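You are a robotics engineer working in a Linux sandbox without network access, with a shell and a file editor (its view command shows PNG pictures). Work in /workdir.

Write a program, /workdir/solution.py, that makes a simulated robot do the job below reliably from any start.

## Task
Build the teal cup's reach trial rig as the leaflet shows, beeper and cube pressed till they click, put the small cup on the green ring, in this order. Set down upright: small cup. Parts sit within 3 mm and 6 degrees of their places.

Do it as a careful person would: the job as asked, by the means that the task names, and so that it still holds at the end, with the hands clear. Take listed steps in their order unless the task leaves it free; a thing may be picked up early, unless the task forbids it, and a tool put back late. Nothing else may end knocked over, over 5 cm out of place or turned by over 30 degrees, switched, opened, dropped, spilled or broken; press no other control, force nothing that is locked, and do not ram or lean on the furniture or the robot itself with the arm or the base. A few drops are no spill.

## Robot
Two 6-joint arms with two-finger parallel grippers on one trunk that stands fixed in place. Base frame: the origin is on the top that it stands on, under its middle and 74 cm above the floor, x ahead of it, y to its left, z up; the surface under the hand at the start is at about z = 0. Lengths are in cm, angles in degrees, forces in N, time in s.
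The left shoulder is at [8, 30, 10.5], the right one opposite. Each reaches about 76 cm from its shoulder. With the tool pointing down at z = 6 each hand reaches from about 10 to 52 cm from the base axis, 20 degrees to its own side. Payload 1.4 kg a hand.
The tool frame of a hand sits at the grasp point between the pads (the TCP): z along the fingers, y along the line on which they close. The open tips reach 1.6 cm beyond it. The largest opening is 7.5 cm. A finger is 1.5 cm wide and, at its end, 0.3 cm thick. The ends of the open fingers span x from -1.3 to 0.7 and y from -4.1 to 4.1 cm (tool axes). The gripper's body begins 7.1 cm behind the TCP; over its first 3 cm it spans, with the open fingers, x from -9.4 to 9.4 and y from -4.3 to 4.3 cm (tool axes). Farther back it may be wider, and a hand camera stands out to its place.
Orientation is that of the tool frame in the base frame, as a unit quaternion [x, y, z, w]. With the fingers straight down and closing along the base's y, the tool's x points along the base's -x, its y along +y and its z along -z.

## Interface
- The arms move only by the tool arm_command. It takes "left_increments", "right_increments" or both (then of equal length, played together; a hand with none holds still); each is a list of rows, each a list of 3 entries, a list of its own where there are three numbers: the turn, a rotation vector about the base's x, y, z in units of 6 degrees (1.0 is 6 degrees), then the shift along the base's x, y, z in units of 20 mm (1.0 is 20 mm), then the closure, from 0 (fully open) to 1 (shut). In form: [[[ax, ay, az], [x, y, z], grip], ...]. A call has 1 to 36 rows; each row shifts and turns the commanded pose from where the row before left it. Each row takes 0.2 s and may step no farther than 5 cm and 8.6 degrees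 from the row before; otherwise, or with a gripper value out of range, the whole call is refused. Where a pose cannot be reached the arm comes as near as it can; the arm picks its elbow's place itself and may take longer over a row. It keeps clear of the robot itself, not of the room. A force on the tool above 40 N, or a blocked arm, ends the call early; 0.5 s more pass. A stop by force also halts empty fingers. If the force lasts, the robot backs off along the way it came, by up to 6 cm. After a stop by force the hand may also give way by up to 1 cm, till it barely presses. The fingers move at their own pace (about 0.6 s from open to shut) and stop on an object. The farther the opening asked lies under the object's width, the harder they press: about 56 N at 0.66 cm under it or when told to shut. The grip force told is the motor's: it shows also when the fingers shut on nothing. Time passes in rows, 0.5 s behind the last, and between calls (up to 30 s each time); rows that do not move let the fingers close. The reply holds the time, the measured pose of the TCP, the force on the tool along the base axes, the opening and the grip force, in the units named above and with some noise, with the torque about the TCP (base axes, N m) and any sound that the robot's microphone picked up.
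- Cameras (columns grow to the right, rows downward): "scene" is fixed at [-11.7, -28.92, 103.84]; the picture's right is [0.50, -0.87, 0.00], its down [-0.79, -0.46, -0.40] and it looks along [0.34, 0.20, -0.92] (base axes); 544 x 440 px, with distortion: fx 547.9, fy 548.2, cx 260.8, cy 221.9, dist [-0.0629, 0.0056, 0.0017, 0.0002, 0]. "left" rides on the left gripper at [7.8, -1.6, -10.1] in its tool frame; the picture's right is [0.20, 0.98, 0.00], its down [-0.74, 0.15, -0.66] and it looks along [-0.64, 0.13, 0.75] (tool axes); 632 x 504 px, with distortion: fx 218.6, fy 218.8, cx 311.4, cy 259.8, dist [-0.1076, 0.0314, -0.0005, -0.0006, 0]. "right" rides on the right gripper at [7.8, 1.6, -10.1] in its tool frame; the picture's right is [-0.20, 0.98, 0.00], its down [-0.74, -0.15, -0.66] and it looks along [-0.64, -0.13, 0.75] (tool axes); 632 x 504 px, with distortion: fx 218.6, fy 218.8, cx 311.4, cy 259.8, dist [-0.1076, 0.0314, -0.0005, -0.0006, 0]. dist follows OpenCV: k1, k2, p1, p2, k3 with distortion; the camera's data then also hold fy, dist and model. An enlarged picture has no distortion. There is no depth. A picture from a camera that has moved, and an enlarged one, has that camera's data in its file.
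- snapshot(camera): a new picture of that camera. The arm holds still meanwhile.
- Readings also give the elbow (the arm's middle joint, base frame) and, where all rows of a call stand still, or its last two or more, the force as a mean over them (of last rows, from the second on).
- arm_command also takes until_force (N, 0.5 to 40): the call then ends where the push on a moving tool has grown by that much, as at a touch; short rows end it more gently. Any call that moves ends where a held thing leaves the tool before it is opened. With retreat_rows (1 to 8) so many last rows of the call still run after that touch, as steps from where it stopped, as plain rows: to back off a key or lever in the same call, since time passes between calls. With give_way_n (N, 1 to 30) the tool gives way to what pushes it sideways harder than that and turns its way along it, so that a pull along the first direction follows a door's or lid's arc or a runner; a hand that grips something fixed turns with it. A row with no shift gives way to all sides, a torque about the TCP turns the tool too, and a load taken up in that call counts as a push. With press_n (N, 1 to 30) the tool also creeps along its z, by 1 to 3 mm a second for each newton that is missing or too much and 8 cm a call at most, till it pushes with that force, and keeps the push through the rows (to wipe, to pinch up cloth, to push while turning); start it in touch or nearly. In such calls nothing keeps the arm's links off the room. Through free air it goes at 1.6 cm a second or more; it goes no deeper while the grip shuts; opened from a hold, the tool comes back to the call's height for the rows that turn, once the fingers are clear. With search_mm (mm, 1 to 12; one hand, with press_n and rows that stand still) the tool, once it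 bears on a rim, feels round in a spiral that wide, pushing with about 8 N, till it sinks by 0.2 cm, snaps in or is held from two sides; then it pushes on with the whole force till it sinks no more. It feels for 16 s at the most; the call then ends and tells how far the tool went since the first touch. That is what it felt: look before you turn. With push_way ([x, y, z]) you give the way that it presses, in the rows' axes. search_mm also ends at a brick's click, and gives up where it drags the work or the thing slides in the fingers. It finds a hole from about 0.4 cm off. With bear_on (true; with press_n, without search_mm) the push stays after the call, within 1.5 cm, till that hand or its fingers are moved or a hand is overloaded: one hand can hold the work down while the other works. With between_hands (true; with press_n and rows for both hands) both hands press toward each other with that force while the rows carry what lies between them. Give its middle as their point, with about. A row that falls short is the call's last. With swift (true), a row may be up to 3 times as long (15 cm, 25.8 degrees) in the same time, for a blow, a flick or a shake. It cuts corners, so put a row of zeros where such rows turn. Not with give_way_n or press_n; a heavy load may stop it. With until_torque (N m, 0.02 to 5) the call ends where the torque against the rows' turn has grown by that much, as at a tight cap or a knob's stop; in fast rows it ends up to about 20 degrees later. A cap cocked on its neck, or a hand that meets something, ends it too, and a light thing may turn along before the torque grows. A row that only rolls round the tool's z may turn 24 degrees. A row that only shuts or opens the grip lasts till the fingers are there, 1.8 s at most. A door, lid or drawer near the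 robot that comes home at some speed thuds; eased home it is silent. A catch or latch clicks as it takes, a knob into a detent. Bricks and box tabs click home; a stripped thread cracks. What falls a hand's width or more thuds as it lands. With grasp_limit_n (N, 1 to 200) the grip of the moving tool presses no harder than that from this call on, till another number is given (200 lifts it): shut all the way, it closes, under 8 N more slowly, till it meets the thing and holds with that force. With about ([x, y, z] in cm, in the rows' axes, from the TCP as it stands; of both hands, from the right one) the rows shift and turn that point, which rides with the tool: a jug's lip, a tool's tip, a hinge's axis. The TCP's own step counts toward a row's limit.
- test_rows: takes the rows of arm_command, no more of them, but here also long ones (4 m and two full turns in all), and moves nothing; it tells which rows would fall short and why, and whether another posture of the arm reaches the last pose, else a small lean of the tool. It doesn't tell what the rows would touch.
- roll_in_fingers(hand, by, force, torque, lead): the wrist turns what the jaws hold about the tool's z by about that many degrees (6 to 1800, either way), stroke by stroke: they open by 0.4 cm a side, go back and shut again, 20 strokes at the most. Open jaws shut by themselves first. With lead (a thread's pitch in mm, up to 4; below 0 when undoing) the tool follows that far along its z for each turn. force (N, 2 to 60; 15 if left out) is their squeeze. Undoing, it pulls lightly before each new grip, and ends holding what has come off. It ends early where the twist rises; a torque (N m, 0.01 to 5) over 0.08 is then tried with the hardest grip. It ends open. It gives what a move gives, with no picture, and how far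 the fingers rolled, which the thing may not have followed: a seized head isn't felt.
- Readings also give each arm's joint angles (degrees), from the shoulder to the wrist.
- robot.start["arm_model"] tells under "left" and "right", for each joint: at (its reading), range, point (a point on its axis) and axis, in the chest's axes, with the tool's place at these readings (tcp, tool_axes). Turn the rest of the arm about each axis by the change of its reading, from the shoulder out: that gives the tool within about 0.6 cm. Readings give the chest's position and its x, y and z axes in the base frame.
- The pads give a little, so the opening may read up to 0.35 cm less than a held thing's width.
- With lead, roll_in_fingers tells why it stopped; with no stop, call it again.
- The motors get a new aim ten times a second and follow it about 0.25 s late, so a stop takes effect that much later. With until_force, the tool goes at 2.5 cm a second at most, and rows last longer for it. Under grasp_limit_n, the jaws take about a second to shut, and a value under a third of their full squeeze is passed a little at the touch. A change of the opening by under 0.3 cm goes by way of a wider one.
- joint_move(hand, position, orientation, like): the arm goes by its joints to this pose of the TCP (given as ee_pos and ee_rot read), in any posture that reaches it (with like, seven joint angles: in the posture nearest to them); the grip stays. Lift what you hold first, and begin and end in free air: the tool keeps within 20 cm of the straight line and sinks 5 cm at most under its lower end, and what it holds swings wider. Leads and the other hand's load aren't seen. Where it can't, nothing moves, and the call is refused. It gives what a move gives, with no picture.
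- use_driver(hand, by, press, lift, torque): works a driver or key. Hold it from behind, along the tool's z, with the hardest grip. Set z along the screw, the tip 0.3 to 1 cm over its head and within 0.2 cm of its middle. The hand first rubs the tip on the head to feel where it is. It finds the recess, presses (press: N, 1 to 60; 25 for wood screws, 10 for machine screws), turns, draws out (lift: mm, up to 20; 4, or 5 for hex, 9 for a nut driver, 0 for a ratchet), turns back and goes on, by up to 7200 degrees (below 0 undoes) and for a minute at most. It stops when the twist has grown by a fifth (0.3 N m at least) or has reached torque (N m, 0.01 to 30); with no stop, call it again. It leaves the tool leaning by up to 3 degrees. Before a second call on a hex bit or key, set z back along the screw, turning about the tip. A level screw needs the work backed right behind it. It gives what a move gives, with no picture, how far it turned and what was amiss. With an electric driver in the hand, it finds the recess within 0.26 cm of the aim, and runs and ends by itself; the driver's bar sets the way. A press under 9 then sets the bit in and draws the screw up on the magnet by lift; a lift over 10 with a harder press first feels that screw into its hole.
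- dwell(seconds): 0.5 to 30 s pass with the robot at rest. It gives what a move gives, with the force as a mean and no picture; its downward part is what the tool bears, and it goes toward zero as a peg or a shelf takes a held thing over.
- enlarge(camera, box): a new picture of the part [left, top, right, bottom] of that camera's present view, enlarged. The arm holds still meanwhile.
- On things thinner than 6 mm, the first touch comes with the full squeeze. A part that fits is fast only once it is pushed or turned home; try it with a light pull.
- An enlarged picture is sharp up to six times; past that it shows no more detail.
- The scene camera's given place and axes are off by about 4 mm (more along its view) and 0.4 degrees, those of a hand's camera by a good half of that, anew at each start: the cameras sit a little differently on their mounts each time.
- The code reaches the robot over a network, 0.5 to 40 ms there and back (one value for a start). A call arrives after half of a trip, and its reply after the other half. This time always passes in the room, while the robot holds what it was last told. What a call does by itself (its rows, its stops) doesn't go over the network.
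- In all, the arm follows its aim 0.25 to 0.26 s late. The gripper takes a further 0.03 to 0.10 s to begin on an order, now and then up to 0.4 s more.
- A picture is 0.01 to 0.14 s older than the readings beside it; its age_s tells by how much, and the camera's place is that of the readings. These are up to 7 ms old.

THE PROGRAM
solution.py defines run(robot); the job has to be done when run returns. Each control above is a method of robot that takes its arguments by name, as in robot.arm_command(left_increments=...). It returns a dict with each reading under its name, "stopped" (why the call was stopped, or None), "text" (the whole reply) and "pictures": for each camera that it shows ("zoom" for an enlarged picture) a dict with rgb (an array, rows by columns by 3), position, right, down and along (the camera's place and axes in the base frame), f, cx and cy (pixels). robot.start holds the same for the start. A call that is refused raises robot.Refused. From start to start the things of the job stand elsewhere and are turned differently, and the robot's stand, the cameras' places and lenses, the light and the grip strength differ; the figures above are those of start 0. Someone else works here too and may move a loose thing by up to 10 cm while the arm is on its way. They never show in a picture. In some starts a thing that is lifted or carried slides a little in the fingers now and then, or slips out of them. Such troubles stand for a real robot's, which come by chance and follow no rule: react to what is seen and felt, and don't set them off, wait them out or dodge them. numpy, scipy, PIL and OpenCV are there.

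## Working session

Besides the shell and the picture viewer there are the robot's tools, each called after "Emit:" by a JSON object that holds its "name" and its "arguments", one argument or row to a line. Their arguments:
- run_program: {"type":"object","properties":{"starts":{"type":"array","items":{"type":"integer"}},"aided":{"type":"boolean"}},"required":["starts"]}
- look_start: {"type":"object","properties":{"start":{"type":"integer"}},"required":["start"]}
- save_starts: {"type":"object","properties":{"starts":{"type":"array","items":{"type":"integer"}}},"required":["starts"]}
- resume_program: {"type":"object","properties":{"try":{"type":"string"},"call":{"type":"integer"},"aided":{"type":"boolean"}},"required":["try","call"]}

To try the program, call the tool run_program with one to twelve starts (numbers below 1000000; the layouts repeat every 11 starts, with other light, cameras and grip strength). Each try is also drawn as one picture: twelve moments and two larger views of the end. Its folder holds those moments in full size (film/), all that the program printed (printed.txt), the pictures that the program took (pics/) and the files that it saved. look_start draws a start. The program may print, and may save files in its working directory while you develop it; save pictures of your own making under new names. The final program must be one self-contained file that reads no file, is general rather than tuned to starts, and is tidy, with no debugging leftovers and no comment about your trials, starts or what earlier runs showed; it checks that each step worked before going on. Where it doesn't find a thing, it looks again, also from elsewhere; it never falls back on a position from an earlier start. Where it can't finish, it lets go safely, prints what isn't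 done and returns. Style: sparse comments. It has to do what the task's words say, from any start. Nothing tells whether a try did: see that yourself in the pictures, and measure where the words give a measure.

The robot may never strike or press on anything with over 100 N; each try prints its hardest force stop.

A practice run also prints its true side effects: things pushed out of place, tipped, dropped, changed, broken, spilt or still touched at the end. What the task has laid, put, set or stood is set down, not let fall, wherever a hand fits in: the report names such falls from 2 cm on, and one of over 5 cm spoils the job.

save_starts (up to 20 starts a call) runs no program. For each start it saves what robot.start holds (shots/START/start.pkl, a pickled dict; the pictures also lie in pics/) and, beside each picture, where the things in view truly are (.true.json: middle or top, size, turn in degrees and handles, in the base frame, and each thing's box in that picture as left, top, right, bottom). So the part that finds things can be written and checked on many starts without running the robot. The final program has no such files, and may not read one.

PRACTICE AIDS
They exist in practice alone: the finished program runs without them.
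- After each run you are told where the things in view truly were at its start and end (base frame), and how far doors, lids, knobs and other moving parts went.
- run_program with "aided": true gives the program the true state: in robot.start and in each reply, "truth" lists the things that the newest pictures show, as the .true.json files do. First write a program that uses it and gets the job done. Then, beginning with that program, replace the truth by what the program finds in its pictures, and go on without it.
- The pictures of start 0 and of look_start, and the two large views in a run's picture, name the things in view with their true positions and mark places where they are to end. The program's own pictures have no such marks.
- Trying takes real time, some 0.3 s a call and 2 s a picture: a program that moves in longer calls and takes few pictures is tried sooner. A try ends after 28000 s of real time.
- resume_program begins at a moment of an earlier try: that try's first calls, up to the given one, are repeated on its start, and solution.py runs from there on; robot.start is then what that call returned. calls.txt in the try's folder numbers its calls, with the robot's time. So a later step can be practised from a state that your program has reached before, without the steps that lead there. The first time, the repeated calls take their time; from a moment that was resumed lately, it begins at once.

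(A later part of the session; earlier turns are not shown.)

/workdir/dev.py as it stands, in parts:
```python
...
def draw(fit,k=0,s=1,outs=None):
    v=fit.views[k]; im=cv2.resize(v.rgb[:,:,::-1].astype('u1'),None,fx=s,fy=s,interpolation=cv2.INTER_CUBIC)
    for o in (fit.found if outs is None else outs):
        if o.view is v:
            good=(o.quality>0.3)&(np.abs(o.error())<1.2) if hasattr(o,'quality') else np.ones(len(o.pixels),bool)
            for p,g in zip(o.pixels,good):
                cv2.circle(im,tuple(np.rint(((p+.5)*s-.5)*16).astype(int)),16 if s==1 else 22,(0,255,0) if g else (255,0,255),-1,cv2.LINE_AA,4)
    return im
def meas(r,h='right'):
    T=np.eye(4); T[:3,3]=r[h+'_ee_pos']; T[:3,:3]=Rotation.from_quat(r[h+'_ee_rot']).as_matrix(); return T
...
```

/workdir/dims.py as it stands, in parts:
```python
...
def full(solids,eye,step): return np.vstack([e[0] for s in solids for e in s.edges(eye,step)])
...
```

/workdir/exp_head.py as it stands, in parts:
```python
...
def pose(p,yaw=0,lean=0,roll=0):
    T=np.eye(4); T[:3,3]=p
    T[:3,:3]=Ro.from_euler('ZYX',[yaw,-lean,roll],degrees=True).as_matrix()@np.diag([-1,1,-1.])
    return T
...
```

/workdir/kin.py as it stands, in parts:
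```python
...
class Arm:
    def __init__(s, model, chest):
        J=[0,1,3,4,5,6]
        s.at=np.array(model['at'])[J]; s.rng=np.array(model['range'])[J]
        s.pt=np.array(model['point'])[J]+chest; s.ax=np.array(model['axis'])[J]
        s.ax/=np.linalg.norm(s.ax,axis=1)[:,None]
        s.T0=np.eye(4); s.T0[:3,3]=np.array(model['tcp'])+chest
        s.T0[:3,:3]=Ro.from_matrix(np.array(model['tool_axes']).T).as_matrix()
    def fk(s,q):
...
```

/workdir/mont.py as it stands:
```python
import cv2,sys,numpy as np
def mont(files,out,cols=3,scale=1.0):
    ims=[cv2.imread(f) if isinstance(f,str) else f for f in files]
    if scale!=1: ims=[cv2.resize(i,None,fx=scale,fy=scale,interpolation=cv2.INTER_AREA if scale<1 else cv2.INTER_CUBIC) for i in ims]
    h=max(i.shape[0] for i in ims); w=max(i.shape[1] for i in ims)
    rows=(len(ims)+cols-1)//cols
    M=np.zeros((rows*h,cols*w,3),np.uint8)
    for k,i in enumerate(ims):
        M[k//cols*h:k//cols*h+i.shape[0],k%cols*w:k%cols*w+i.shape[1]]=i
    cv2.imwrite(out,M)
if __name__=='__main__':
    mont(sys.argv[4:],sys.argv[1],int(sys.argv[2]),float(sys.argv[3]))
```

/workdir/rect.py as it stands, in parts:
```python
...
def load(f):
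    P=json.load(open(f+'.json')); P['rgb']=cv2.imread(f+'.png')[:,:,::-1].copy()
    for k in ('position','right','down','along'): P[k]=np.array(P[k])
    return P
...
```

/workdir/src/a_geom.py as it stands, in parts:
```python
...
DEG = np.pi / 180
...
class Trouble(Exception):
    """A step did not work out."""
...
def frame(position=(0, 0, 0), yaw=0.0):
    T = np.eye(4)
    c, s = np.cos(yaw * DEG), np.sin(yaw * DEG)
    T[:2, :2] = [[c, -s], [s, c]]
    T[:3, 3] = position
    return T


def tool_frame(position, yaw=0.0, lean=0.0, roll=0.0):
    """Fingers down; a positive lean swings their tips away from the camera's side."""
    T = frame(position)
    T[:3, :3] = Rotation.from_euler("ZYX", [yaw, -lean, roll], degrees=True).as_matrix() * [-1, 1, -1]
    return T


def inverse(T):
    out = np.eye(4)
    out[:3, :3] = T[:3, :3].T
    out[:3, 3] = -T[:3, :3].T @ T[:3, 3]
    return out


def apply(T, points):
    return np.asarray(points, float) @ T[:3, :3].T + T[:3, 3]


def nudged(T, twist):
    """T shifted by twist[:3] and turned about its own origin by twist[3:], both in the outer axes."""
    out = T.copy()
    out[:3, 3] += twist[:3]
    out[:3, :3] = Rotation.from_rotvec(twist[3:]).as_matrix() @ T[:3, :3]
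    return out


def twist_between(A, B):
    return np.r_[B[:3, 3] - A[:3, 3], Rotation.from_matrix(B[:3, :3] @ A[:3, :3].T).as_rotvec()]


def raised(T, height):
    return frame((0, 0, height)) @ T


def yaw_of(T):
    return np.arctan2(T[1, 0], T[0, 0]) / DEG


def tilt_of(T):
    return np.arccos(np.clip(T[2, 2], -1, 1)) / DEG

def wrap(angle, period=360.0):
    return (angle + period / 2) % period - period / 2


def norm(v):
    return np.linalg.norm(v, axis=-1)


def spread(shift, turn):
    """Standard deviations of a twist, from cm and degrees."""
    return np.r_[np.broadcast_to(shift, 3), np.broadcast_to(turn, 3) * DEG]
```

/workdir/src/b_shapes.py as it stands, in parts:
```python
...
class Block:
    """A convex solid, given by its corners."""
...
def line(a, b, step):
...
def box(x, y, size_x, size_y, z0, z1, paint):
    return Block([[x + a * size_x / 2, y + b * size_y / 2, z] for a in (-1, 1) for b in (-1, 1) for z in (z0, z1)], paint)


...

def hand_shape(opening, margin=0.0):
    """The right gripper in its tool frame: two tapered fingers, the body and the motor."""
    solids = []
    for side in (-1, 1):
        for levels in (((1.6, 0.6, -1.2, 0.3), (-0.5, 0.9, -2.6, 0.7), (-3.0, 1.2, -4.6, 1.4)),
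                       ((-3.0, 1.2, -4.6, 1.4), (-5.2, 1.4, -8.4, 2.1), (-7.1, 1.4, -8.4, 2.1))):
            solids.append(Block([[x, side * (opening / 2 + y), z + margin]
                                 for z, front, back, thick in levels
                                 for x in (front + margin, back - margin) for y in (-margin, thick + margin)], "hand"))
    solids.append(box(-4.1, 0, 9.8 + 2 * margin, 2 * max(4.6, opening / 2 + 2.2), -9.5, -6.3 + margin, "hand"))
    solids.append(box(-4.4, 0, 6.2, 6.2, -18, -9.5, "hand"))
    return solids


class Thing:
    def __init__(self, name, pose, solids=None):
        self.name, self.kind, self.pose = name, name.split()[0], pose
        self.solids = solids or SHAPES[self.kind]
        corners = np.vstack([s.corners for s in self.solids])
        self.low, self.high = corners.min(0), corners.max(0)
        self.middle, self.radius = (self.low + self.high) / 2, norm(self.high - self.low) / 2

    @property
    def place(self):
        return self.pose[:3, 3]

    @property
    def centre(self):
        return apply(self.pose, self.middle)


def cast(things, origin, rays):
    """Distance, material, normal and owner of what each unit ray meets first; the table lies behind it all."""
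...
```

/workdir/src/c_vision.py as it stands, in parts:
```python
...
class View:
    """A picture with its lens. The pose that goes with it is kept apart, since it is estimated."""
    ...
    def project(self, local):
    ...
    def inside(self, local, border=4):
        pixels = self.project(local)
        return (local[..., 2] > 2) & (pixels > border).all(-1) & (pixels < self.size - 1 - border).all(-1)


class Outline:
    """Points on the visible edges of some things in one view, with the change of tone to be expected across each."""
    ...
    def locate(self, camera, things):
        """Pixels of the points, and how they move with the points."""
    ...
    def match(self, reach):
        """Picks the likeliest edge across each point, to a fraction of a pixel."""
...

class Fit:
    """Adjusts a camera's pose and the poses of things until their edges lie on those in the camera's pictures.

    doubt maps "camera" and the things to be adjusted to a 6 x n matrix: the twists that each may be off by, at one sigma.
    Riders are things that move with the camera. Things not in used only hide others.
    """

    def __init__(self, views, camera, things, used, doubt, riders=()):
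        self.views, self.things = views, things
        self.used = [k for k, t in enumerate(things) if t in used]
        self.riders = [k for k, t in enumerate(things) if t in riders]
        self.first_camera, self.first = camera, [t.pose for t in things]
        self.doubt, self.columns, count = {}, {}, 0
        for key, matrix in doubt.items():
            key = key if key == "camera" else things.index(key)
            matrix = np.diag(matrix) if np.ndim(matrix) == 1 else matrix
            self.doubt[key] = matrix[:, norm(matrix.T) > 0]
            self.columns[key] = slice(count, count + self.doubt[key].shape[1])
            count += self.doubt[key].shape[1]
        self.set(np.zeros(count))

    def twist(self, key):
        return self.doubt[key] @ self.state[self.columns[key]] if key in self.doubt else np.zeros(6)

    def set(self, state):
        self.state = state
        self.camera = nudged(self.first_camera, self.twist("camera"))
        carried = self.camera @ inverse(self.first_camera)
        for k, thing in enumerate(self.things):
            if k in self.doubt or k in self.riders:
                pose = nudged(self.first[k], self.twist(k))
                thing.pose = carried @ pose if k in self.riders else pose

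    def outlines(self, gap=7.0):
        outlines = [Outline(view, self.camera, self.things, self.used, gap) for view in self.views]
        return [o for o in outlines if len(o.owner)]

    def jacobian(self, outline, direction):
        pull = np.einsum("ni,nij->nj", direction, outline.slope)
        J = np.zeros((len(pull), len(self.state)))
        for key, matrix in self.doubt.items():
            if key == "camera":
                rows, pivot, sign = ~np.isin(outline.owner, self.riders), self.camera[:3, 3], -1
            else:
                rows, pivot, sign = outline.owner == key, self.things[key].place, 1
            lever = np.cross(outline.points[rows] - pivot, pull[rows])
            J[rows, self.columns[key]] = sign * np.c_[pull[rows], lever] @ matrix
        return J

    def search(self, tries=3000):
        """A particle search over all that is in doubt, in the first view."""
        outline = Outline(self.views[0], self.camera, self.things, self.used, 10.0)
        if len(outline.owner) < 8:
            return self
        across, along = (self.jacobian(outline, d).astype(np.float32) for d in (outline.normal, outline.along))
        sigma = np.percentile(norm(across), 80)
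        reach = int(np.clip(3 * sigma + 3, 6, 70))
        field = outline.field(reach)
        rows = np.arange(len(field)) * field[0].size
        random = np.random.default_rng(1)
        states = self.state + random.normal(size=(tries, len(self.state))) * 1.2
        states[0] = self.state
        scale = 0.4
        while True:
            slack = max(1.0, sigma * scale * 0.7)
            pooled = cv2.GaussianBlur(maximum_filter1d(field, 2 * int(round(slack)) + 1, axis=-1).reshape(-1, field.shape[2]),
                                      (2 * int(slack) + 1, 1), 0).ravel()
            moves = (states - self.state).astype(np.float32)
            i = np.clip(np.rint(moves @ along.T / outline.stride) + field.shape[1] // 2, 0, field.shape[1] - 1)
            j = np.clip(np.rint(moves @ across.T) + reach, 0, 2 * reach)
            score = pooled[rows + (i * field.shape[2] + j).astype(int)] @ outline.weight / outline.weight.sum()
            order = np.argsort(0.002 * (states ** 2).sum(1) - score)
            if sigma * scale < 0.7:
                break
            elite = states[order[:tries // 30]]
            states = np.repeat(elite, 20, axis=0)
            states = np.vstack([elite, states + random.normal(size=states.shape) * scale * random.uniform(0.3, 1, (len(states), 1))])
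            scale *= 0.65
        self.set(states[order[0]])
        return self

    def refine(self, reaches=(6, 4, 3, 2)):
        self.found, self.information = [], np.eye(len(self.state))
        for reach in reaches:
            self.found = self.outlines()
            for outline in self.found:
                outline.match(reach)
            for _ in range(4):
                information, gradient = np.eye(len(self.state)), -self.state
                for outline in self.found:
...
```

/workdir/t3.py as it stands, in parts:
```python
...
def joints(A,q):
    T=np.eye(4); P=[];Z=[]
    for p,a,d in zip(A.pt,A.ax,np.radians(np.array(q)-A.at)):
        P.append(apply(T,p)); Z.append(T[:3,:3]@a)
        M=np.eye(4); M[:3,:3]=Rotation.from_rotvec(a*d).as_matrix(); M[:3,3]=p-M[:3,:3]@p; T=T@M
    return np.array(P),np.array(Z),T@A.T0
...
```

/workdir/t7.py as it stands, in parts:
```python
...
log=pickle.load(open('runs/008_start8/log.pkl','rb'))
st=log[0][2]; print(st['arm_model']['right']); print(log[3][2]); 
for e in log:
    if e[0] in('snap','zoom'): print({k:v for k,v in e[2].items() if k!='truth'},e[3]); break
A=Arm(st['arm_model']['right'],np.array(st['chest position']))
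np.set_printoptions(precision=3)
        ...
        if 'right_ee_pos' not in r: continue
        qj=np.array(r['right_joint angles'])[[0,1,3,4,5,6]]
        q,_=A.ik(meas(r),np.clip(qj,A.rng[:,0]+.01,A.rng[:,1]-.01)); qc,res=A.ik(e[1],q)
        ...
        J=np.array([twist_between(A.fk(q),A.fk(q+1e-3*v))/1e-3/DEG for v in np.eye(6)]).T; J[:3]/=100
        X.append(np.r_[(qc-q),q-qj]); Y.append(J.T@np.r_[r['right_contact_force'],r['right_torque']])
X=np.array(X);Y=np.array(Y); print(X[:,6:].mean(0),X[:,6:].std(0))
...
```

```bash
cd /workdir && python3 - <<'EOF'
import re
p='src/a_geom.py'; s=open(p).read()
a=s.index('def inverse(T):'); b=s.index('def raised(')
s=s[:a]+'''def inverse(T):
    return np.linalg.inv(T)


def apply(T, points):
    points = np.asarray(points, float)
    if T.ndim == 2:
        return points @ T[:3, :3].T + T[:3, 3]
    return (T[..., :3, :3] @ points[..., None])[..., 0] + T[..., :3, 3]


def turn(vector):
    """Rotation matrices for rotation vectors."""
    angle = norm(vector)[..., None, None] + 1e-12
    K = np.cross(np.eye(3), vector[..., None, :]) / angle
    return np.eye(3) + np.sin(angle) * K + (1 - np.cos(angle)) * K @ K


def nudged(T, twist):
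    """T shifted by twist[:3] and turned about its own origin by twist[3:], both in the outer axes."""
    out = T + np.zeros(twist.shape[:-1] + (4, 4))
    out[..., :3, 3] += twist[..., :3]
    out[..., :3, :3] = turn(twist[..., 3:]) @ out[..., :3, :3]
    return out


def twist_between(A, B):
    R = B[..., :3, :3] @ np.swapaxes(A[..., :3, :3], -1, -2)
    vector = Rotation.from_matrix(R.reshape(-1, 3, 3)).as_rotvec().reshape(R.shape[:-1])
    return np.concatenate([B[..., :3, 3] - A[..., :3, 3], vector], -1)


'''+s[b:]
open(p,'w').write(s)

p='src/b_shapes.py'; s=open(p).read()
a=s.index('def hand_shape('); b=s.index('class Thing:')
s=s[:a]+'''# Sections of a finger in the tool frame: z, x of its front and back, y of its inside and outside from the jaw's plane.
FINGER = np.array([[1.56, 0.55, -0.5, 0.02, 0.26], [-1.13, 0.57, -3.0, 0.165, 0.78], [-5.2, 0.58, -7.0, 0.39, 2.42],
                   [-7.1, 0.58, -7.0, 0.39, 2.42]])


def hand_shape(opening, margin=0.0, paint="hand"):
    """The gripper in its tool frame: two tapered fingers, the body and the motor."""
    solids = [Block([[x, side * (opening / 2 + y), z + margin] for z, front, back, inner, outer in FINGER[k:k + 2]
                     for x in (front + margin, back - margin) for y in (inner - margin, outer + margin)], paint)
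              for side in (-1, 1) for k in range(3)]
    return solids + [box(-4.1, 0, 10.6, 2 * max(4.8, opening / 2 + 2.6), -9.5, -6.0, "hand"), box(-4.4, 0, 6.6, 6.6, -18, -9.5, "hand")]


'''+s[b:]
s=s.replace('''class Thing:
    def __init__(self, name, pose, solids=None):
        self.name, self.kind, self.pose = name, name.split()[0], pose
''','''class Thing:
    """A rigid thing at an estimated pose. It moves along with its carrier: another thing, or "camera"."""

    def __init__(self, name, pose, solids=None, carrier=None):
        self.name, self.kind, self.pose, self.carrier = name, name.split()[0], pose, carrier
''')
open(p,'w').write(s)

p='src/c_vision.py'; s=open(p).read()
a=s.index('class Fit:'); b=s.index('    def search(')
s=s[:a]+'''class Fit:
    """Adjusts a camera's pose and the poses of things until their edges lie on those in the camera's pictures.

    shared maps "camera" and some things to 6 x n matrices: their twists for n common errors of one sigma.
    own maps things to the sigmas of their own twists. Things that are not in used only hide others.
    """

    def __init__(self, views, camera, things, used, shared, own):
        self.views, self.things = views, things
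        self.used = [k for k, thing in enumerate(things) if thing in used]
        self.first = {"camera": camera, **{thing: thing.pose for thing in things}}
        own = {key: np.diag(sigma)[:, sigma > 0] for key, sigma in own.items()}
        self.common = start = max([m.shape[1] for m in shared.values()], default=0)
        size = start + sum(m.shape[1] for m in own.values())
        self.doubt = {key: np.zeros((6, size)) for key in {**shared, **own}}
        for key, matrix in shared.items():
            self.doubt[key][:, :self.common] = matrix
        for key, matrix in own.items():
            self.doubt[key][:, start:start + matrix.shape[1]] = matrix
            start += matrix.shape[1]
        self.found, self.information = [], np.eye(size)
        self.set(np.zeros(size))

    def set(self, state):
        self.state = state
        moved = {key: nudged(pose, self.doubt[key] @ state) if key in self.doubt else pose for key, pose in self.first.items()}
        self.camera = moved["camera"]
        for thing in self.things:
            by = thing.carrier
            thing.pose = moved[thing] if by not in moved else moved[by] @ inverse(self.first[by]) @ moved[thing]

    def undo(self):
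        self.set(0 * self.state)

    def jacobian(self, outline, direction):
        pull = np.einsum("ni,nij->nj", direction, outline.slope)
        J = np.zeros((len(pull), len(self.state)))
        for key, matrix in self.doubt.items():
            along = np.array([key in (thing, thing.carrier) for thing in self.things])[outline.owner]
            rows, pivot, sign = (~along, self.camera[:3, 3], -1) if key == "camera" else (along, key.place, 1)
            J[rows] += sign * np.c_[pull[rows], np.cross(outline.points[rows] - pivot, pull[rows])] @ matrix
        return J

'''+s[b:]
a=s.index('    def search('); 
s=s[:a]+'''    def search(self, tries=3000):
        """A particle search over all that is in doubt, in the first view."""
        outline = Outline(self.views[0], self.camera, self.things, self.used, 10.0)
        if len(outline.owner) < 8:
            return self
        across, along = (self.jacobian(outline, d) for d in (outline.normal, outline.along))
        sigma = np.percentile(norm(across), 80)
        _, effect, basis = np.linalg.svd(across, full_matrices=False)
        basis = basis[:max(1, (effect > 0.3 * len(across) ** 0.5).sum())]
        across, along = ((J @ basis.T).astype(np.float32) for J in (across, along))
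        reach = int(np.clip(3 * sigma + 3, 6, 70))
        field = outline.field(reach)
        rows = np.arange(len(field)) * field[0].size
        random = np.random.default_rng(1)
        states = random.normal(size=(tries, len(basis))) * 1.2
        states[0] = 0
        scale = 0.4
        while True:
            slack = max(1.0, sigma * scale * 0.7)
            pooled = cv2.GaussianBlur(maximum_filter1d(field, 2 * int(round(slack)) + 1, axis=-1).reshape(-1, field.shape[2]),
                                      (2 * int(slack) + 1, 1), 0).ravel()
            moves = states.astype(np.float32)
            i = np.clip(np.rint(moves @ along.T / outline.stride) + field.shape[1] // 2, 0, field.shape[1] - 1)
            j = np.clip(np.rint(moves @ across.T) + reach, 0, 2 * reach)
            score = pooled[rows + (i * field.shape[2] + j).astype(int)] @ outline.weight / outline.weight.sum()
            order = np.argsort(0.002 * (states ** 2).sum(1) - score)
            if sigma * scale < 0.7:
                break
            elite = states[order[:tries // 30]]
            states = np.repeat(elite, 20, axis=0)
            states = np.vstack([elite, states + random.normal(size=states.shape) * scale * random.uniform(0.3, 1, (len(states), 1))])
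            scale *= 0.65
        self.set(self.state + states[order[0]] @ basis)
        return self

    def refine(self, reaches=(6, 4, 3, 2)):
        for reach in reaches:
            outlines = (Outline(view, self.camera, self.things, self.used) for view in self.views)
            self.found = [outline for outline in outlines if len(outline.owner)]
            for outline in self.found:
                outline.match(reach)
            for _ in range(4):
                information, gradient = np.eye(len(self.state)), -self.state
                for outline in self.found:
                    J, error = self.jacobian(outline, outline.normal), outline.error()
                    weight = 0.5 * outline.weight * outline.quality / (1 + (error / (0.3 * reach)) ** 2) ** 1.5
                    information = information + J.T @ (J * weight[:, None])
                    gradient = gradient + J.T @ (weight * error)
                self.information = information
                self.set(self.state + np.linalg.solve(information, gradient))
                for outline in self.found:
                    outline.locate(self.camera, self.things)
        return self

    def support(self, thing):
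        """The share of a thing's expected edges that the pictures show, and how many were expected."""
        total = agreed = 0.0
        for outline in self.found:
            rows = outline.owner == self.things.index(thing)
            total += outline.weight[rows].sum()
            agreed += (outline.weight * outline.quality * np.exp(-(outline.error() / 1.5) ** 2))[rows].sum()
        return agreed / max(total, 1e-6), total
'''
open(p,'w').write(s)
EOF
cat > t8.py <<'EOF'
from dev import *
ims=[];R=[]
for k in range(0,31):
    st=pickle.load(open(f'shots/{k}/start.pkl','rb')); v=View(st['pictures']['right']); T=meas(st)
    f=Thing('fingers',T,hand_shape(st['right_grip_width'],0,'dark')[:2]+hand_shape(st['right_grip_width'],0,'dark')[3:5]+hand_shape(7.5)[6:])
    fit=Fit([v],v.told,[f],[f],{'camera':np.diag(spread(.2,.2))},{}).search().refine()
    e0=inverse(T)@v.told; e1=inverse(T)@fit.camera; tw=twist_between(e0,e1); tw[3:]/=DEG; R.append(tw)
    tip=apply(e0@inverse(e1),[0,0,1])
    print(k,e0[:3,3],tw,tip,np.array(fit.support(f)))
    if k<6: ims.append(draw(fit,0,2)[380:780,300:1000])
print(np.mean(R,0),np.std(R,0)); mont(ims,'tmp/m.png',2)
EOF
OMP_NUM_THREADS=1 python3 t8.py
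```

```text
0 [  7.84   1.6  -10.03] [-0.13 -0.02 -0.12 -0.01 -0.03  0.01] [0.13 0.02 1.12] [ 0.51 80.2 ]
1 [  7.78   1.65 -10.05] [ 0.07 -0.12 -0.21  0.02 -0.04  0.02] [-0.07  0.13  1.22] [ 0.67 78.2 ]
2 [  7.79   1.66 -10.02] [ 0.15 -0.04 -0.27  0.01 -0.01  0.02] [-0.15  0.05  1.27] [ 0.6 78.2]
3 [  7.81   1.64 -10.02] [ 0.04 -0.25 -0.25  0.03 -0.03  0.07] [-0.03  0.27  1.26] [ 0.55 78.2 ]
4 [  7.78   1.62 -10.04] [ 0.1   0.21 -0.22 -0.03 -0.03 -0.03] [-0.09 -0.22  1.22] [ 0.63 78.2 ]
5 [  7.82   1.61 -10.05] [ 0.19  0.02 -0.21  0.06 -0.01 -0.02] [-0.19 -0.02  1.21] [ 0.48 78.2 ]
6 [  7.83   1.62 -10.03] [ 0.17  0.23 -0.1   0.02  0.02 -0.07] [-0.17 -0.23  1.1 ] [ 0.64 78.2 ]
7 [ 7.87  1.63 -9.98] [-0.31 -0.05 -0.13  0.04 -0.07 -0.03] [0.33 0.06 1.14] [ 0.54 80.2 ]
8 [  7.84   1.6  -10.02] [-0.24 -0.03  0.15 -0.08 -0.01  0.03] [0.24 0.02 0.85] [ 0.53 82.2 ]
9 [  7.87   1.63 -10.01] [-0.15  0.12  0.04 -0.06 -0.02 -0.02] [ 0.15 -0.14  0.96] [ 0.48 80.2 ]
10 [  7.82   1.65 -10.02] [-0.28 -0.12 -0.17  0.04 -0.07 -0.  ] [0.29 0.13 1.18] [ 0.65 80.2 ]
11 [  7.85   1.62 -10.04] [-0.15 -0.04 -0.19 -0.05 -0.07  0.05] [0.16 0.04 1.2 ] [ 0.55 78.2 ]
12 [  7.79   1.63 -10.03] [ 0.09 -0.02 -0.18 -0.02  0.01  0.02] [-0.1   0.02  1.17] [ 0.47 78.2 ]
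13 [  7.81   1.61 -10.05] [ 0.11 -0.2  -0.11  0.09  0.    0.01] [-0.11  0.22  1.11] [ 0.67 78.2 ]
14 [  7.82   1.6  -10.03] [ 0.13  0.   -0.03 -0.02  0.01  0.02] [-0.13 -0.    1.03] [ 0.56 80.2 ]
15 [  7.85   1.64 -10.  ] [-0.06  0.27 -0.02 -0.07 -0.02 -0.05] [ 0.06 -0.29  1.02] [ 0.67 78.2 ]
16 [  7.79   1.64 -10.02] [-0.06  0.32  0.2  -0.11  0.02 -0.05] [ 0.05 -0.35  0.79] [ 0.47 80.2 ]
17 [  7.8    1.63 -10.03] [ 0.02  0.09 -0.13 -0.07 -0.03  0.02] [-0.01 -0.1   1.13] [ 0.62 78.2 ]
18 [  7.82   1.62 -10.04] [ 0.17  0.06 -0.06 -0.   -0.    0.  ] [-0.17 -0.06  1.06] [ 0.4 78.2]
19 [  7.83   1.62 -10.02] [-0.05  0.09 -0.12 -0.03 -0.02 -0.01] [ 0.06 -0.1   1.12] [ 0.56 78.2 ]
20 [  7.8    1.6  -10.02] [ 0.21  0.12 -0.   -0.02  0.01 -0.01] [-0.22 -0.12  1.  ] [ 0.56 80.2 ]
21 [  7.83   1.63 -10.02] [-0.07 -0.15 -0.21 -0.05 -0.06  0.07] [0.08 0.15 1.21] [ 0.69 78.2 ]
22 [  7.84   1.59 -10.03] [ 0.04  0.01 -0.12  0.03 -0.01 -0.03] [-0.04 -0.    1.12] [ 0.6 78.2]
23 [  7.81   1.65 -10.04] [-0.04 -0.09 -0.01 -0.03 -0.02  0.03] [0.04 0.09 1.01] [ 0.67 78.2 ]
24 [  7.85   1.62 -10.01] [-0.43  0.31 -0.02 -0.02 -0.07 -0.1 ] [ 0.45 -0.32  1.03] [ 0.65 80.2 ]
25 [  7.82   1.63 -10.05] [-0.07  0.12  0.02 -0.05 -0.01 -0.02] [ 0.07 -0.13  0.98] [ 0.58 78.2 ]
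26 [ 7.83  1.62 -9.99] [-0.17 -0.   -0.   -0.05 -0.03  0.01] [ 0.17 -0.    1.  ] [ 0.64 80.2 ]
27 [  7.8    1.66 -10.03] [-0.21 -0.2   0.1  -0.02 -0.01  0.05] [0.21 0.2  0.9 ] [ 0.56 80.2 ]
28 [  7.82   1.63 -10.03] [-0.03  0.25 -0.04 -0.04  0.   -0.06] [ 0.03 -0.27  1.04] [ 0.67 78.2 ]
29 [  7.81   1.63 -10.02] [-0.19 -0.01 -0.17  0.06 -0.06 -0.04] [0.2  0.02 1.18] [ 0.55 80.2 ]
30 [  7.83   1.63 -10.02] [ 0.25 -0.05 -0.01 -0.03  0.04  0.04] [-0.25  0.05  1.01] [ 0.54 80.2 ]
[-0.03  0.03 -0.08 -0.01 -0.02 -0.  ] [0.17 0.15 0.11 0.04 0.03 0.04]
```

View /workdir/tmp/m.png

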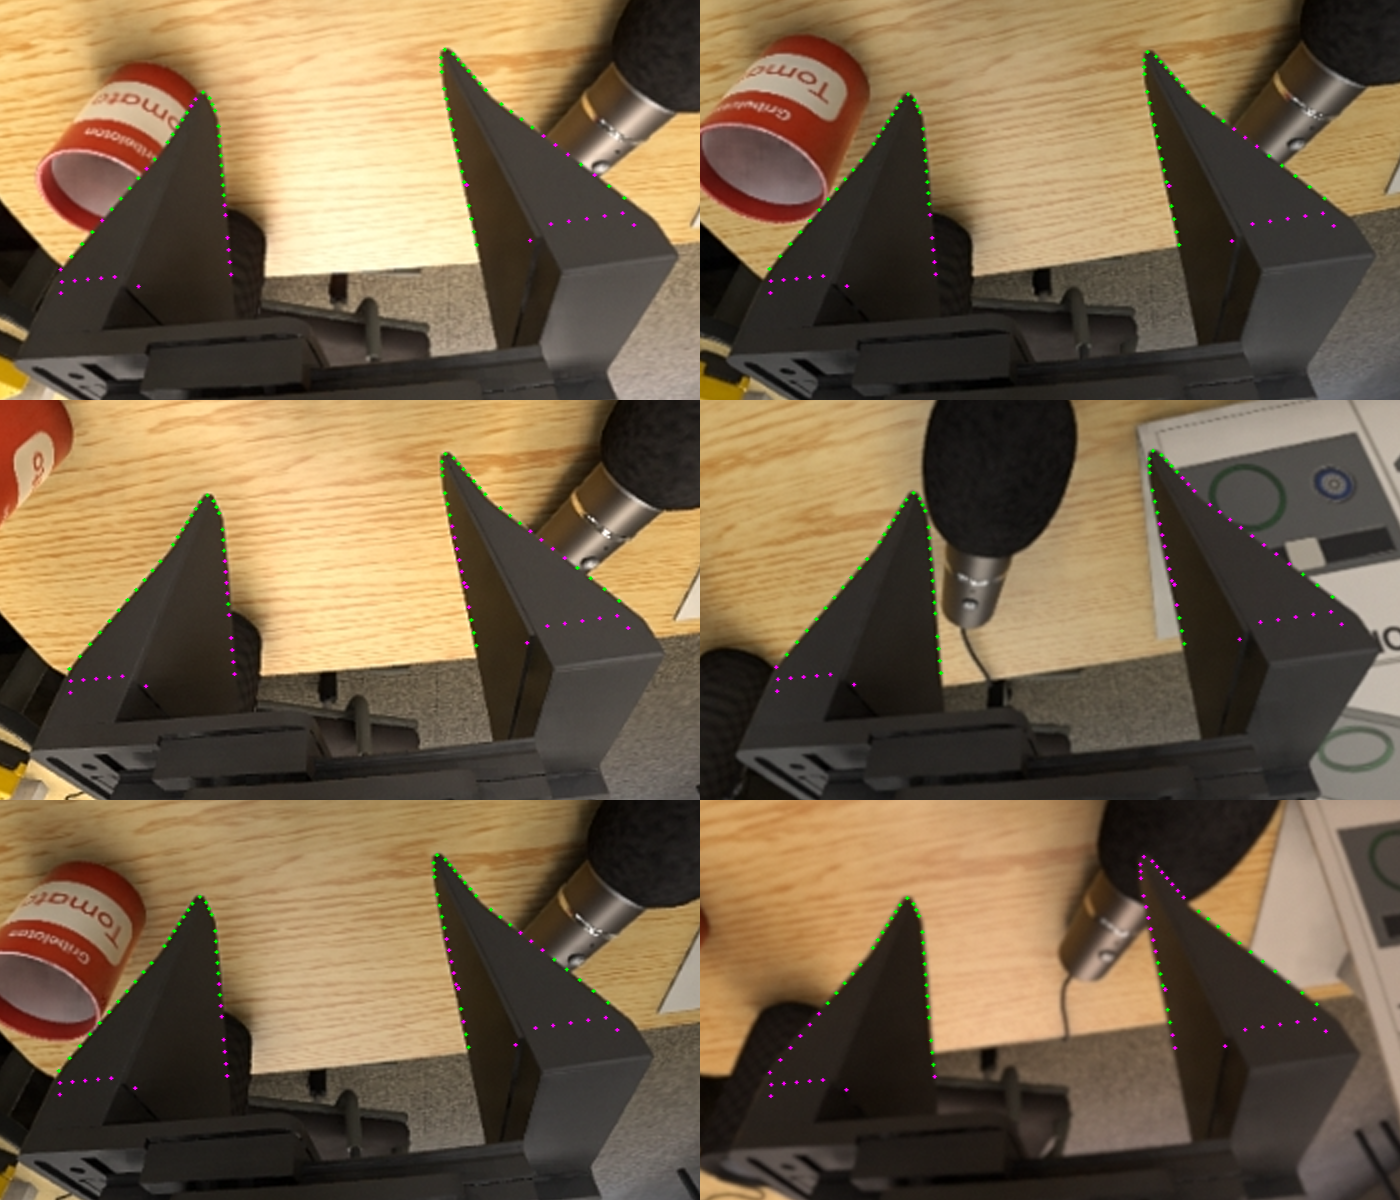

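```bash
cd /workdir && python3 - <<'EOF'
p='src/c_vision.py'; s=open(p).read()
s=s.replace("own = {key: np.diag(sigma)[:, sigma > 0] for key, sigma in own.items()}","own = {key: np.diag(m)[:, m > 0] if m.ndim == 1 else m for key, m in own.items()}")
s=s.replace("own maps things to the sigmas of their own twists.","own maps things to such matrices, or just sigmas, for errors of their own.").replace(" Things that are not in used only hide others.","\n    Things that are not in used only hide others.")
s+='''

def surface_marks(things):
    """Points spread over the visible faces of things, with their normals, materials and weights."""
    middle = np.mean([thing.centre for thing in things], axis=0)
    random, found = np.random.default_rng(2), []
    for way in ((0, 0.1, 1), (1, 0, 0.7), (-1, 0, 0.7), (0, 1, 0.7), (0, -1, 0.7)):
        eye = middle + 40 * np.array(way)
        aims = np.vstack([apply(t.pose, random.uniform(t.low, t.high, (900, 3))) for t in things]) - eye
        rays = aims / norm(aims)[:, None]
        distance, material, normal, owner = cast(things, eye, rays)
        found.append(np.c_[eye + distance[:, None] * rays, normal, material][owner >= 0])
    found = random.permutation(np.vstack(found))
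    kinds = [m for m in np.unique(found[:, 6]) if m not in (MATERIAL["slot"], MATERIAL["lining"])]
    found = np.vstack([found[found[:, 6] == m][:120 // max(3, len(kinds))] for m in kinds])
    return found[:, :3], found[:, 3:6], found[:, 6].astype(int)


def paint_maps(view, camera, known):
    """How likely each pixel is to show each paint, judged against the table; known things are left blank."""
    grid = np.stack(np.meshgrid(np.arange(10, 42), np.arange(-70, 25), [0]), -1).reshape(-1, 3)
    seen = apply(inverse(camera), grid)
    column, row = view.project(seen[view.inside(seen)]).astype(int).T
    table = view.tones[row, column]
    table = table[(table[:, 2] > 0.25) & (table[:, 0] > np.percentile(table[:, 0], 40))] if len(table) > 50 else []
    tones = view.tones + (TONES[MATERIAL["wood"]] - np.median(table, axis=0) if len(table) > 20 else 0)
    odds = np.stack([1 / (1 + (((tones - t) / [0.3, 0.16, 0.16]) ** 2).sum(-1)) ** 2 for t in TONES])
    maps = odds / odds.max(0) * np.minimum(1, 6 * np.sqrt(odds))
    for solid, pose in ((s, thing.pose) for thing in known for s in thing.solids):
        corners = apply(inverse(camera) @ pose, solid.corners)
        if (corners[:, 2] > 1).all():
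            blank = cv2.fillConvexPoly(np.zeros(maps.shape[1:], np.uint8), cv2.convexHull(view.project(corners).astype(np.int32)), 1)
            maps[:, blank > 0] = 0.15
    return maps.astype(np.float32)


def likely_poses(view, camera, maps, things, low, high, count):
    """The planar poses between low and high (x, y, height, yaw) at which a group of things best matches the paint maps."""
    points, normals, paints = surface_marks(things)
    random, to_camera = np.random.default_rng(3), inverse(camera)

    def score(states):
        poses = nudged(np.eye(4), np.c_[states[:, :3], np.zeros((len(states), 2)), states[:, 3] * DEG])
        poses = (to_camera @ poses).astype(np.float32)
        turned = np.swapaxes(poses[:, :3, :3], 1, 2)
        seen = points.astype(np.float32) @ turned + poses[:, None, :3, 3]
        facing = (normals.astype(np.float32) @ turned * seen).sum(-1) < 0
        column, row = np.moveaxis(np.clip(view.project(seen), 0, view.size - 1).astype(int), -1, 0)
        match = np.where(view.inside(seen, 1), maps[paints, row, column], 0.15) * facing
        return np.mean([match[:, paints == m].sum(1) / (facing[:, paints == m].sum(1) + 1) for m in np.unique(paints)], axis=0)

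    states = random.uniform(low, high, (int(np.prod(high[:2] - low[:2]) * 8), 4))
    scores = np.concatenate([score(part) for part in np.array_split(states, 8)])
    for step in (1.2, 0.8, 0.5, 0.3, 0.2):
        best = np.argsort(-scores)[:300]
        tried = np.clip(states[best, None] + random.normal(size=(len(best), 12, 4)) * [step, step, 0, 10 * step], low, high)
        tried[:, 0] = states[best]
        results = score(tried.reshape(-1, 4)).reshape(len(best), -1)
        states, scores = tried[np.arange(len(best)), results.argmax(1)], results.max(1)
    chosen = []
    for k in np.argsort(-scores):
        if len(chosen) < count and scores[k] > 0.3 and all(norm(states[k, :2] - states[j, :2]) > 2 for j in chosen):
            chosen.append(k)
    return [(frame(states[k, :3], states[k, 3]), scores[k]) for k in chosen]
'''
open(p,'w').write(s)
EOF
cat > src/d_arm.py <<'EOF'


# ---------------------------------------------------------------- the arm

JOINTS = [0, 1, 3, 4, 5, 6]
TRAIL = np.array([0.2, 0.36, 0.45, 0.36, 0.36, 0.34])       # degrees by which friction lets a joint trail its command
STIFFNESS = np.array([80, 80, 80, 10, 10, 10]) * DEG        # N m per degree
LOADS = np.triu(np.tile([1.3, 1.0, 0.5, 1.0], (4, 1))) * 0.0981

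# What the readings don't show: joint offsets, sag per N m, the foot's place, and a remainder that changes with posture.
OFFSET, SAG, FOOT, REST = slice(0, 6), slice(6, 10), slice(10, 16), slice(16, 22)
ERROR_MEAN = np.r_[np.zeros(6), 0.05, -0.1, 0.6, 0.65, np.zeros(12)]
ERROR_SIGMA = np.r_[np.full(6, 2.0), 0.15, 0.2, 0.4, 0.5, spread(0.5, 0.7), spread(0.15, 0.35)]


def reading_pose(reply, hand="right"):
    T = frame(reply[hand + "_ee_pos"])
    T[:3, :3] = Rotation.from_quat(reply[hand + "_ee_rot"]).as_matrix()
    return T


def increments(poses, closure):
    steps = twist_between(poses[:-1], poses[1:])
    return [[(step[3:] / DEG / 6).tolist(), (step[:3] / 2).tolist(), float(closure)] for step in steps]


class Kinematics:
    """Joint angles are in degrees, as read; all methods also take stacks of them."""

    def __init__(self, start):
        model, chest = start["arm_model"]["right"], np.array(start["chest position"])
        self.home = np.array(model["at"])[JOINTS]
        self.low, self.high = (np.array(model["range"])[JOINTS] + [1.2, -1.2]).T
        self.points, self.axes = np.array(model["point"])[JOINTS] + chest, np.array(model["axis"])[JOINTS]
        self.axes /= norm(self.axes)[:, None]
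        self.tool = frame(np.array(model["tcp"]) + chest)
        self.tool[:3, :3] = Rotation.from_matrix(np.transpose(model["tool_axes"])).as_matrix()
        self.error = ERROR_MEAN.copy()

    def chain(self, q):
        """The joints' places and axes, and the tool's pose, as the robot reckons them."""
        links = np.zeros(q.shape + (4, 4)) + np.eye(4)
        links[..., :3, :3] = turn(self.axes * (q - self.home)[..., None] * DEG)
        links[..., :3, 3] = self.points - apply(links, self.points)
        for j in range(1, 6):
            links[..., j, :, :] = links[..., j - 1, :, :] @ links[..., j, :, :]
        return apply(links, self.points), (links[..., :3, :3] @ self.axes[..., None])[..., 0], links[..., 5, :, :] @ self.tool

    def true_chain(self, q, error=None):
        """The same, where they really are."""
        error = self.error if error is None else error
        points, axes, T = self.chain(q)
        masses = np.concatenate([(points[..., 1:4, :] + points[..., 2:5, :]) / 2, apply(T, [-4, 0, -12])[..., None, :]], -2)
        levers = masses[..., None, :, :] - points[..., 1:5, None, :]
        torque = ((np.cross(UP, levers) * axes[..., 1:5, None, :]).sum(-1) * LOADS).sum(-1)
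        bent = q + error[..., OFFSET]
        bent[..., 1:5] += error[..., SAG] * torque
        points, axes, T = self.chain(bent)
        foot = nudged(frame(self.points[0]), error[..., FOOT]) @ frame(-self.points[0])
        return apply(foot[..., None, :, :], points), axes @ np.swapaxes(foot[..., :3, :3], -1, -2), nudged(foot @ T, error[..., REST])

    def pose(self, q, error=None):
        return self.true_chain(q, error)[2]

    @staticmethod
    def jacobian(points, axes, at):
        return np.swapaxes(np.concatenate([np.cross(axes, at[..., None, :] - points), axes], -1), -1, -2) * DEG

    def solve(self, targets, tip=(0, 0, 0), start=None):
        """Joint angles for tool poses, and how far they miss. Out of reach, the tool leans to keep its point tip in place."""
        shift = frame(tip)
        targets = targets @ shift
        if start is None:
            way = targets[..., :2, 3] - self.points[0, :2]
            bearing = np.arctan2(way[..., 1], way[..., 0]) / DEG
            yaw = np.arctan2(-targets[..., 0, 1], targets[..., 1, 1]) / DEG
            start = np.stack(np.broadcast_arrays(bearing, 20.0, 90.0, 70.0, 90.0, wrap(bearing - yaw)), -1)
        q = np.clip(start + np.zeros(targets.shape[:-2] + (6,)), self.low, self.high)
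        weight = np.array([1, 1, 1, 2.5, 2.5, 6])
        for _ in range(25):
            points, axes, T = self.true_chain(q)
            miss = twist_between(T @ shift, targets)
            J = self.jacobian(points, axes, apply(T, tip)) * weight[:, None]
            push = ((miss * weight)[..., None] * J).sum(-2)
            free = ~((q >= self.high) & (push > 0) | (q <= self.low) & (push < 0))
            J = J * free[..., None, :]
            step = np.linalg.solve(np.swapaxes(J, -1, -2) @ J + 1e-5 * np.eye(6), (push * free)[..., None])[..., 0]
            if np.abs(step).max() < 0.005:
                break
            q = np.clip(q + step / np.maximum(1, np.abs(step).max(-1, keepdims=True) / 20), self.low, self.high)
        return q, norm(miss[..., :3]) + 10 * norm(miss[..., 3:])


class Arm(Kinematics):
    """Moves the right arm, allowing for the friction in its soft joints."""

    SUBSETS = (np.arange(1, 64)[:, None] >> np.arange(6)) & 1

    def __init__(self, robot):
        super().__init__(robot.start)
        self.robot, self.closure, self.sounds = robot, 0.0, []
        self.read(robot.start)
        self.aim, self.bias = self.q.copy(), np.array([0, 0, -0.3, 0.15, 0, 0])

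    def read(self, reply):
        """Joint angles from all the rounded readings together."""
        q = np.array(reply["right_joint angles"])[JOINTS]
        points, axes, T = self.chain(q)
        noise = spread(0.012, 0.06)
        J = self.jacobian(points, axes, T[:3, 3]) / noise[:, None]
        self.q = q + np.linalg.solve(J.T @ J + np.eye(6) / 0.035 ** 2, J.T @ (twist_between(T, reading_pose(reply)) / noise))
        self.opening, self.stopped = reply["right_grip_width"], reply.get("stopped")
        self.force = np.array(reply.get("right_mean force") or reply["right_contact_force"])
        self.reply = reply

    @property
    def now(self):
        return self.pose(self.q)

    def command(self, aims, stride=3.0, rests=1, **options):
        """Leads the commanded joint angles through aims."""
        rows = [self.aim]
        for aim in aims:
            between = self.chain(np.linspace(rows[-1], aim, 9))[2]
            steps = twist_between(between[:-1], between[1:])
            count = np.ceil(8 * max(norm(steps[:, :3]).max() / stride, norm(steps[:, 3:]).max() / DEG / min(7.5, 2.5 * stride), 1e-6))
            rows.extend(np.linspace(rows[-1], aim, int(count) + 1)[1:])
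        rows = np.array(rows + rows[-1:] * rests)
        for first in range(0, len(rows) - 1, 36):
            part = rows[first:first + 37]
            self.read(self.robot.arm_command(right_increments=increments(self.chain(part)[2], self.closure), **options))
            self.aim = part[-1]
            if self.stopped:
                self.aim = self.q + self.bias
                return

    def follow(self, path, stride=3.0, free=True):
        """Moves through joint angles, with each command far enough ahead to overcome friction."""
        path = np.clip(path, self.low, self.high)
        steps = np.diff(np.vstack([self.q, path]), axis=0)
        leads = np.sign(steps) * (np.abs(steps) > 0.02) * TRAIL
        self.command(path + self.bias + leads, stride)
        if free and self.stopped:
            raise Trouble(f"the arm was stopped: {self.stopped}")
        if free:
            self.bias += 0.6 * np.clip(path[-1] - self.q, -1, 1) * (leads[-1] != 0)

    def straight(self, target, tip=(0, 0, 0), stride=1.5, free=True):
        """Moves the tool's point tip along a straight line."""
        start = self.now @ frame(tip)
        twist = twist_between(start, target @ frame(tip))
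        count = int(np.ceil(max(norm(twist[:3]) / stride, norm(twist[3:]) / DEG / 4, 1e-6)))
        shares = np.r_[0.05 / max(norm(twist[:3]), 0.5), np.arange(1, count + 1) / count]
        poses = nudged(start, shares[:, None] * twist) @ inverse(frame(tip))
        self.follow(self.solve(poses, tip, self.q)[0], 1.2 * stride, free)

    def nudge(self, target, tip, tolerance, free=True):
        """One step toward a nearby pose by the fewest joints that will do, since each joint that slips adds scatter."""
        points, axes, T = self.true_chain(self.q)
        miss = twist_between(T @ frame(tip), target @ frame(tip)) / tolerance
        J = self.jacobian(points, axes, apply(T, tip)) / tolerance[:, None] * self.SUBSETS[:, None]
        steps = np.linalg.solve(np.swapaxes(J, 1, 2) @ J + 0.05 * np.eye(6), (miss @ J)[..., None])[..., 0]
        steps = np.clip(self.q + steps, self.low, self.high) * self.SUBSETS - self.q * self.SUBSETS
        cost = norm(miss - (J @ steps[..., None])[..., 0]) ** 2 + 0.07 ** 2 * (J ** 2).sum((1, 2))
        self.follow([self.q + steps[cost.argmin()]], 0.5, free)

    def settle(self, target, tip, tolerance, tries=7):
        """Works the tool to within tolerance of a nearby pose, or of the nearest that it can reach."""
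        target = self.pose(self.solve(target, tip, self.q)[0])
        for attempt in range(tries + 1):
            miss = norm(twist_between(self.now @ frame(tip), target @ frame(tip)) / tolerance)
            if miss < 1 + 0.1 * attempt or attempt == tries:
                return miss
            self.nudge(target, tip, tolerance)

    def push(self, force, tip, seconds=0.4):
        """Bears on what the tool's point tip touches with that force, and with none in other directions."""
        points, axes, T = self.true_chain(self.q)
        torque = np.asarray(force) @ self.jacobian(points, axes, apply(T, tip))[:3] / DEG / 100
        aim = np.clip(self.q + self.bias + torque / STIFFNESS, self.low - 1, self.high + 1)
        self.command([aim], 1.0, int(seconds / 0.2))

    def jaws(self, opening, **options):
        self.closure = np.clip(1 - opening / 7.5, 0, 1)
        self.command([], rests=2, **options)
EOF
cat > t9.py <<'EOF'
from dev import *
st=pickle.load(open('shots/0/start.pkl','rb')); K=Kinematics(st)
P=np.array([tool_frame(p,y,l) for p in ([30,-20,10],[25,10,12],[20,-50,5],[30,-30,20]) for y in (0,90,-90) for l in (0,20)])
t=time.time(); q,m=K.solve(P); print(time.time()-t); print(np.c_[q,m])
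t=time.time(); q,m=K.solve(P[0]); print(time.time()-t,q,m)
EOF
OMP_NUM_THREADS=1 python3 t9.py
```

```text
0.06568670272827148
[[  19.4     6.3   103.82   70.04   89.99   19.4     0.  ]
 [  24.01  -10.84  120.18   52.32   98.03   22.72    0.  ]
 [  30.97    1.76  108.76   69.67   90.02  -59.03    0.  ]
 [  19.4    -5.78  115.08   63.96   71.1   -69.46    0.  ]
 [  13.14   -5.48  115.84   69.88   89.97  103.14    0.  ]
 [  25.51    1.21  108.37   79.59  107.75  116.8     0.06]
 [  59.66   49.42   34.77   86.8    89.95   59.66    0.89]
 [  66.43   36.29   56.51   78.77  108.34   65.1     0.  ]
 [  66.85   57.21   20.16   86.8    90.06  -23.16    1.41]
 [  63.7    30.39   66.6    64.7    81.25  -24.91    0.  ]
 [  46.97   34.78   72.74   79.33   52.77  116.8     7.49]
 [  49.44   37.94   63.43   86.8    61.55  116.8     8.72]
 [ -47.38    2.37  119.75   58.06   90.01  -47.38    0.  ]
 [ -58.1    -8.93  129.6    48.56   73.05  -56.48    0.  ]
 [ -32.25   -9.67  136.55   54.31  109.78 -116.8     3.7 ]
 [ -36.99    0.9   124.43   66.96  102.41 -116.8     5.49]
 [ -60.15    4.39  117.58   58.2    89.98   29.85    0.  ]
 [ -52.8   -11.28  131.91   43.27  101.97   35.49    0.  ]
 [   0.     -1.17   88.04   86.8    90.      0.      1.16]
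 [   0.    -13.4    99.32   74.12   90.      0.      0.  ]
 [  11.18   -9.57   96.8    86.8    91.18  -78.87    1.12]
 [  -2.55  -11.92   97.68   86.8    71.49  -92.23    1.53]
 [ -11.17   -9.57   96.81   86.8    88.82   78.88    1.12]
 [   2.56  -11.92   97.69   86.8   108.5    92.25    1.53]]
0.007260560989379883 [ 19.4    6.3  103.82  70.04  89.99  19.4 ] 0.00023208575749426738
```

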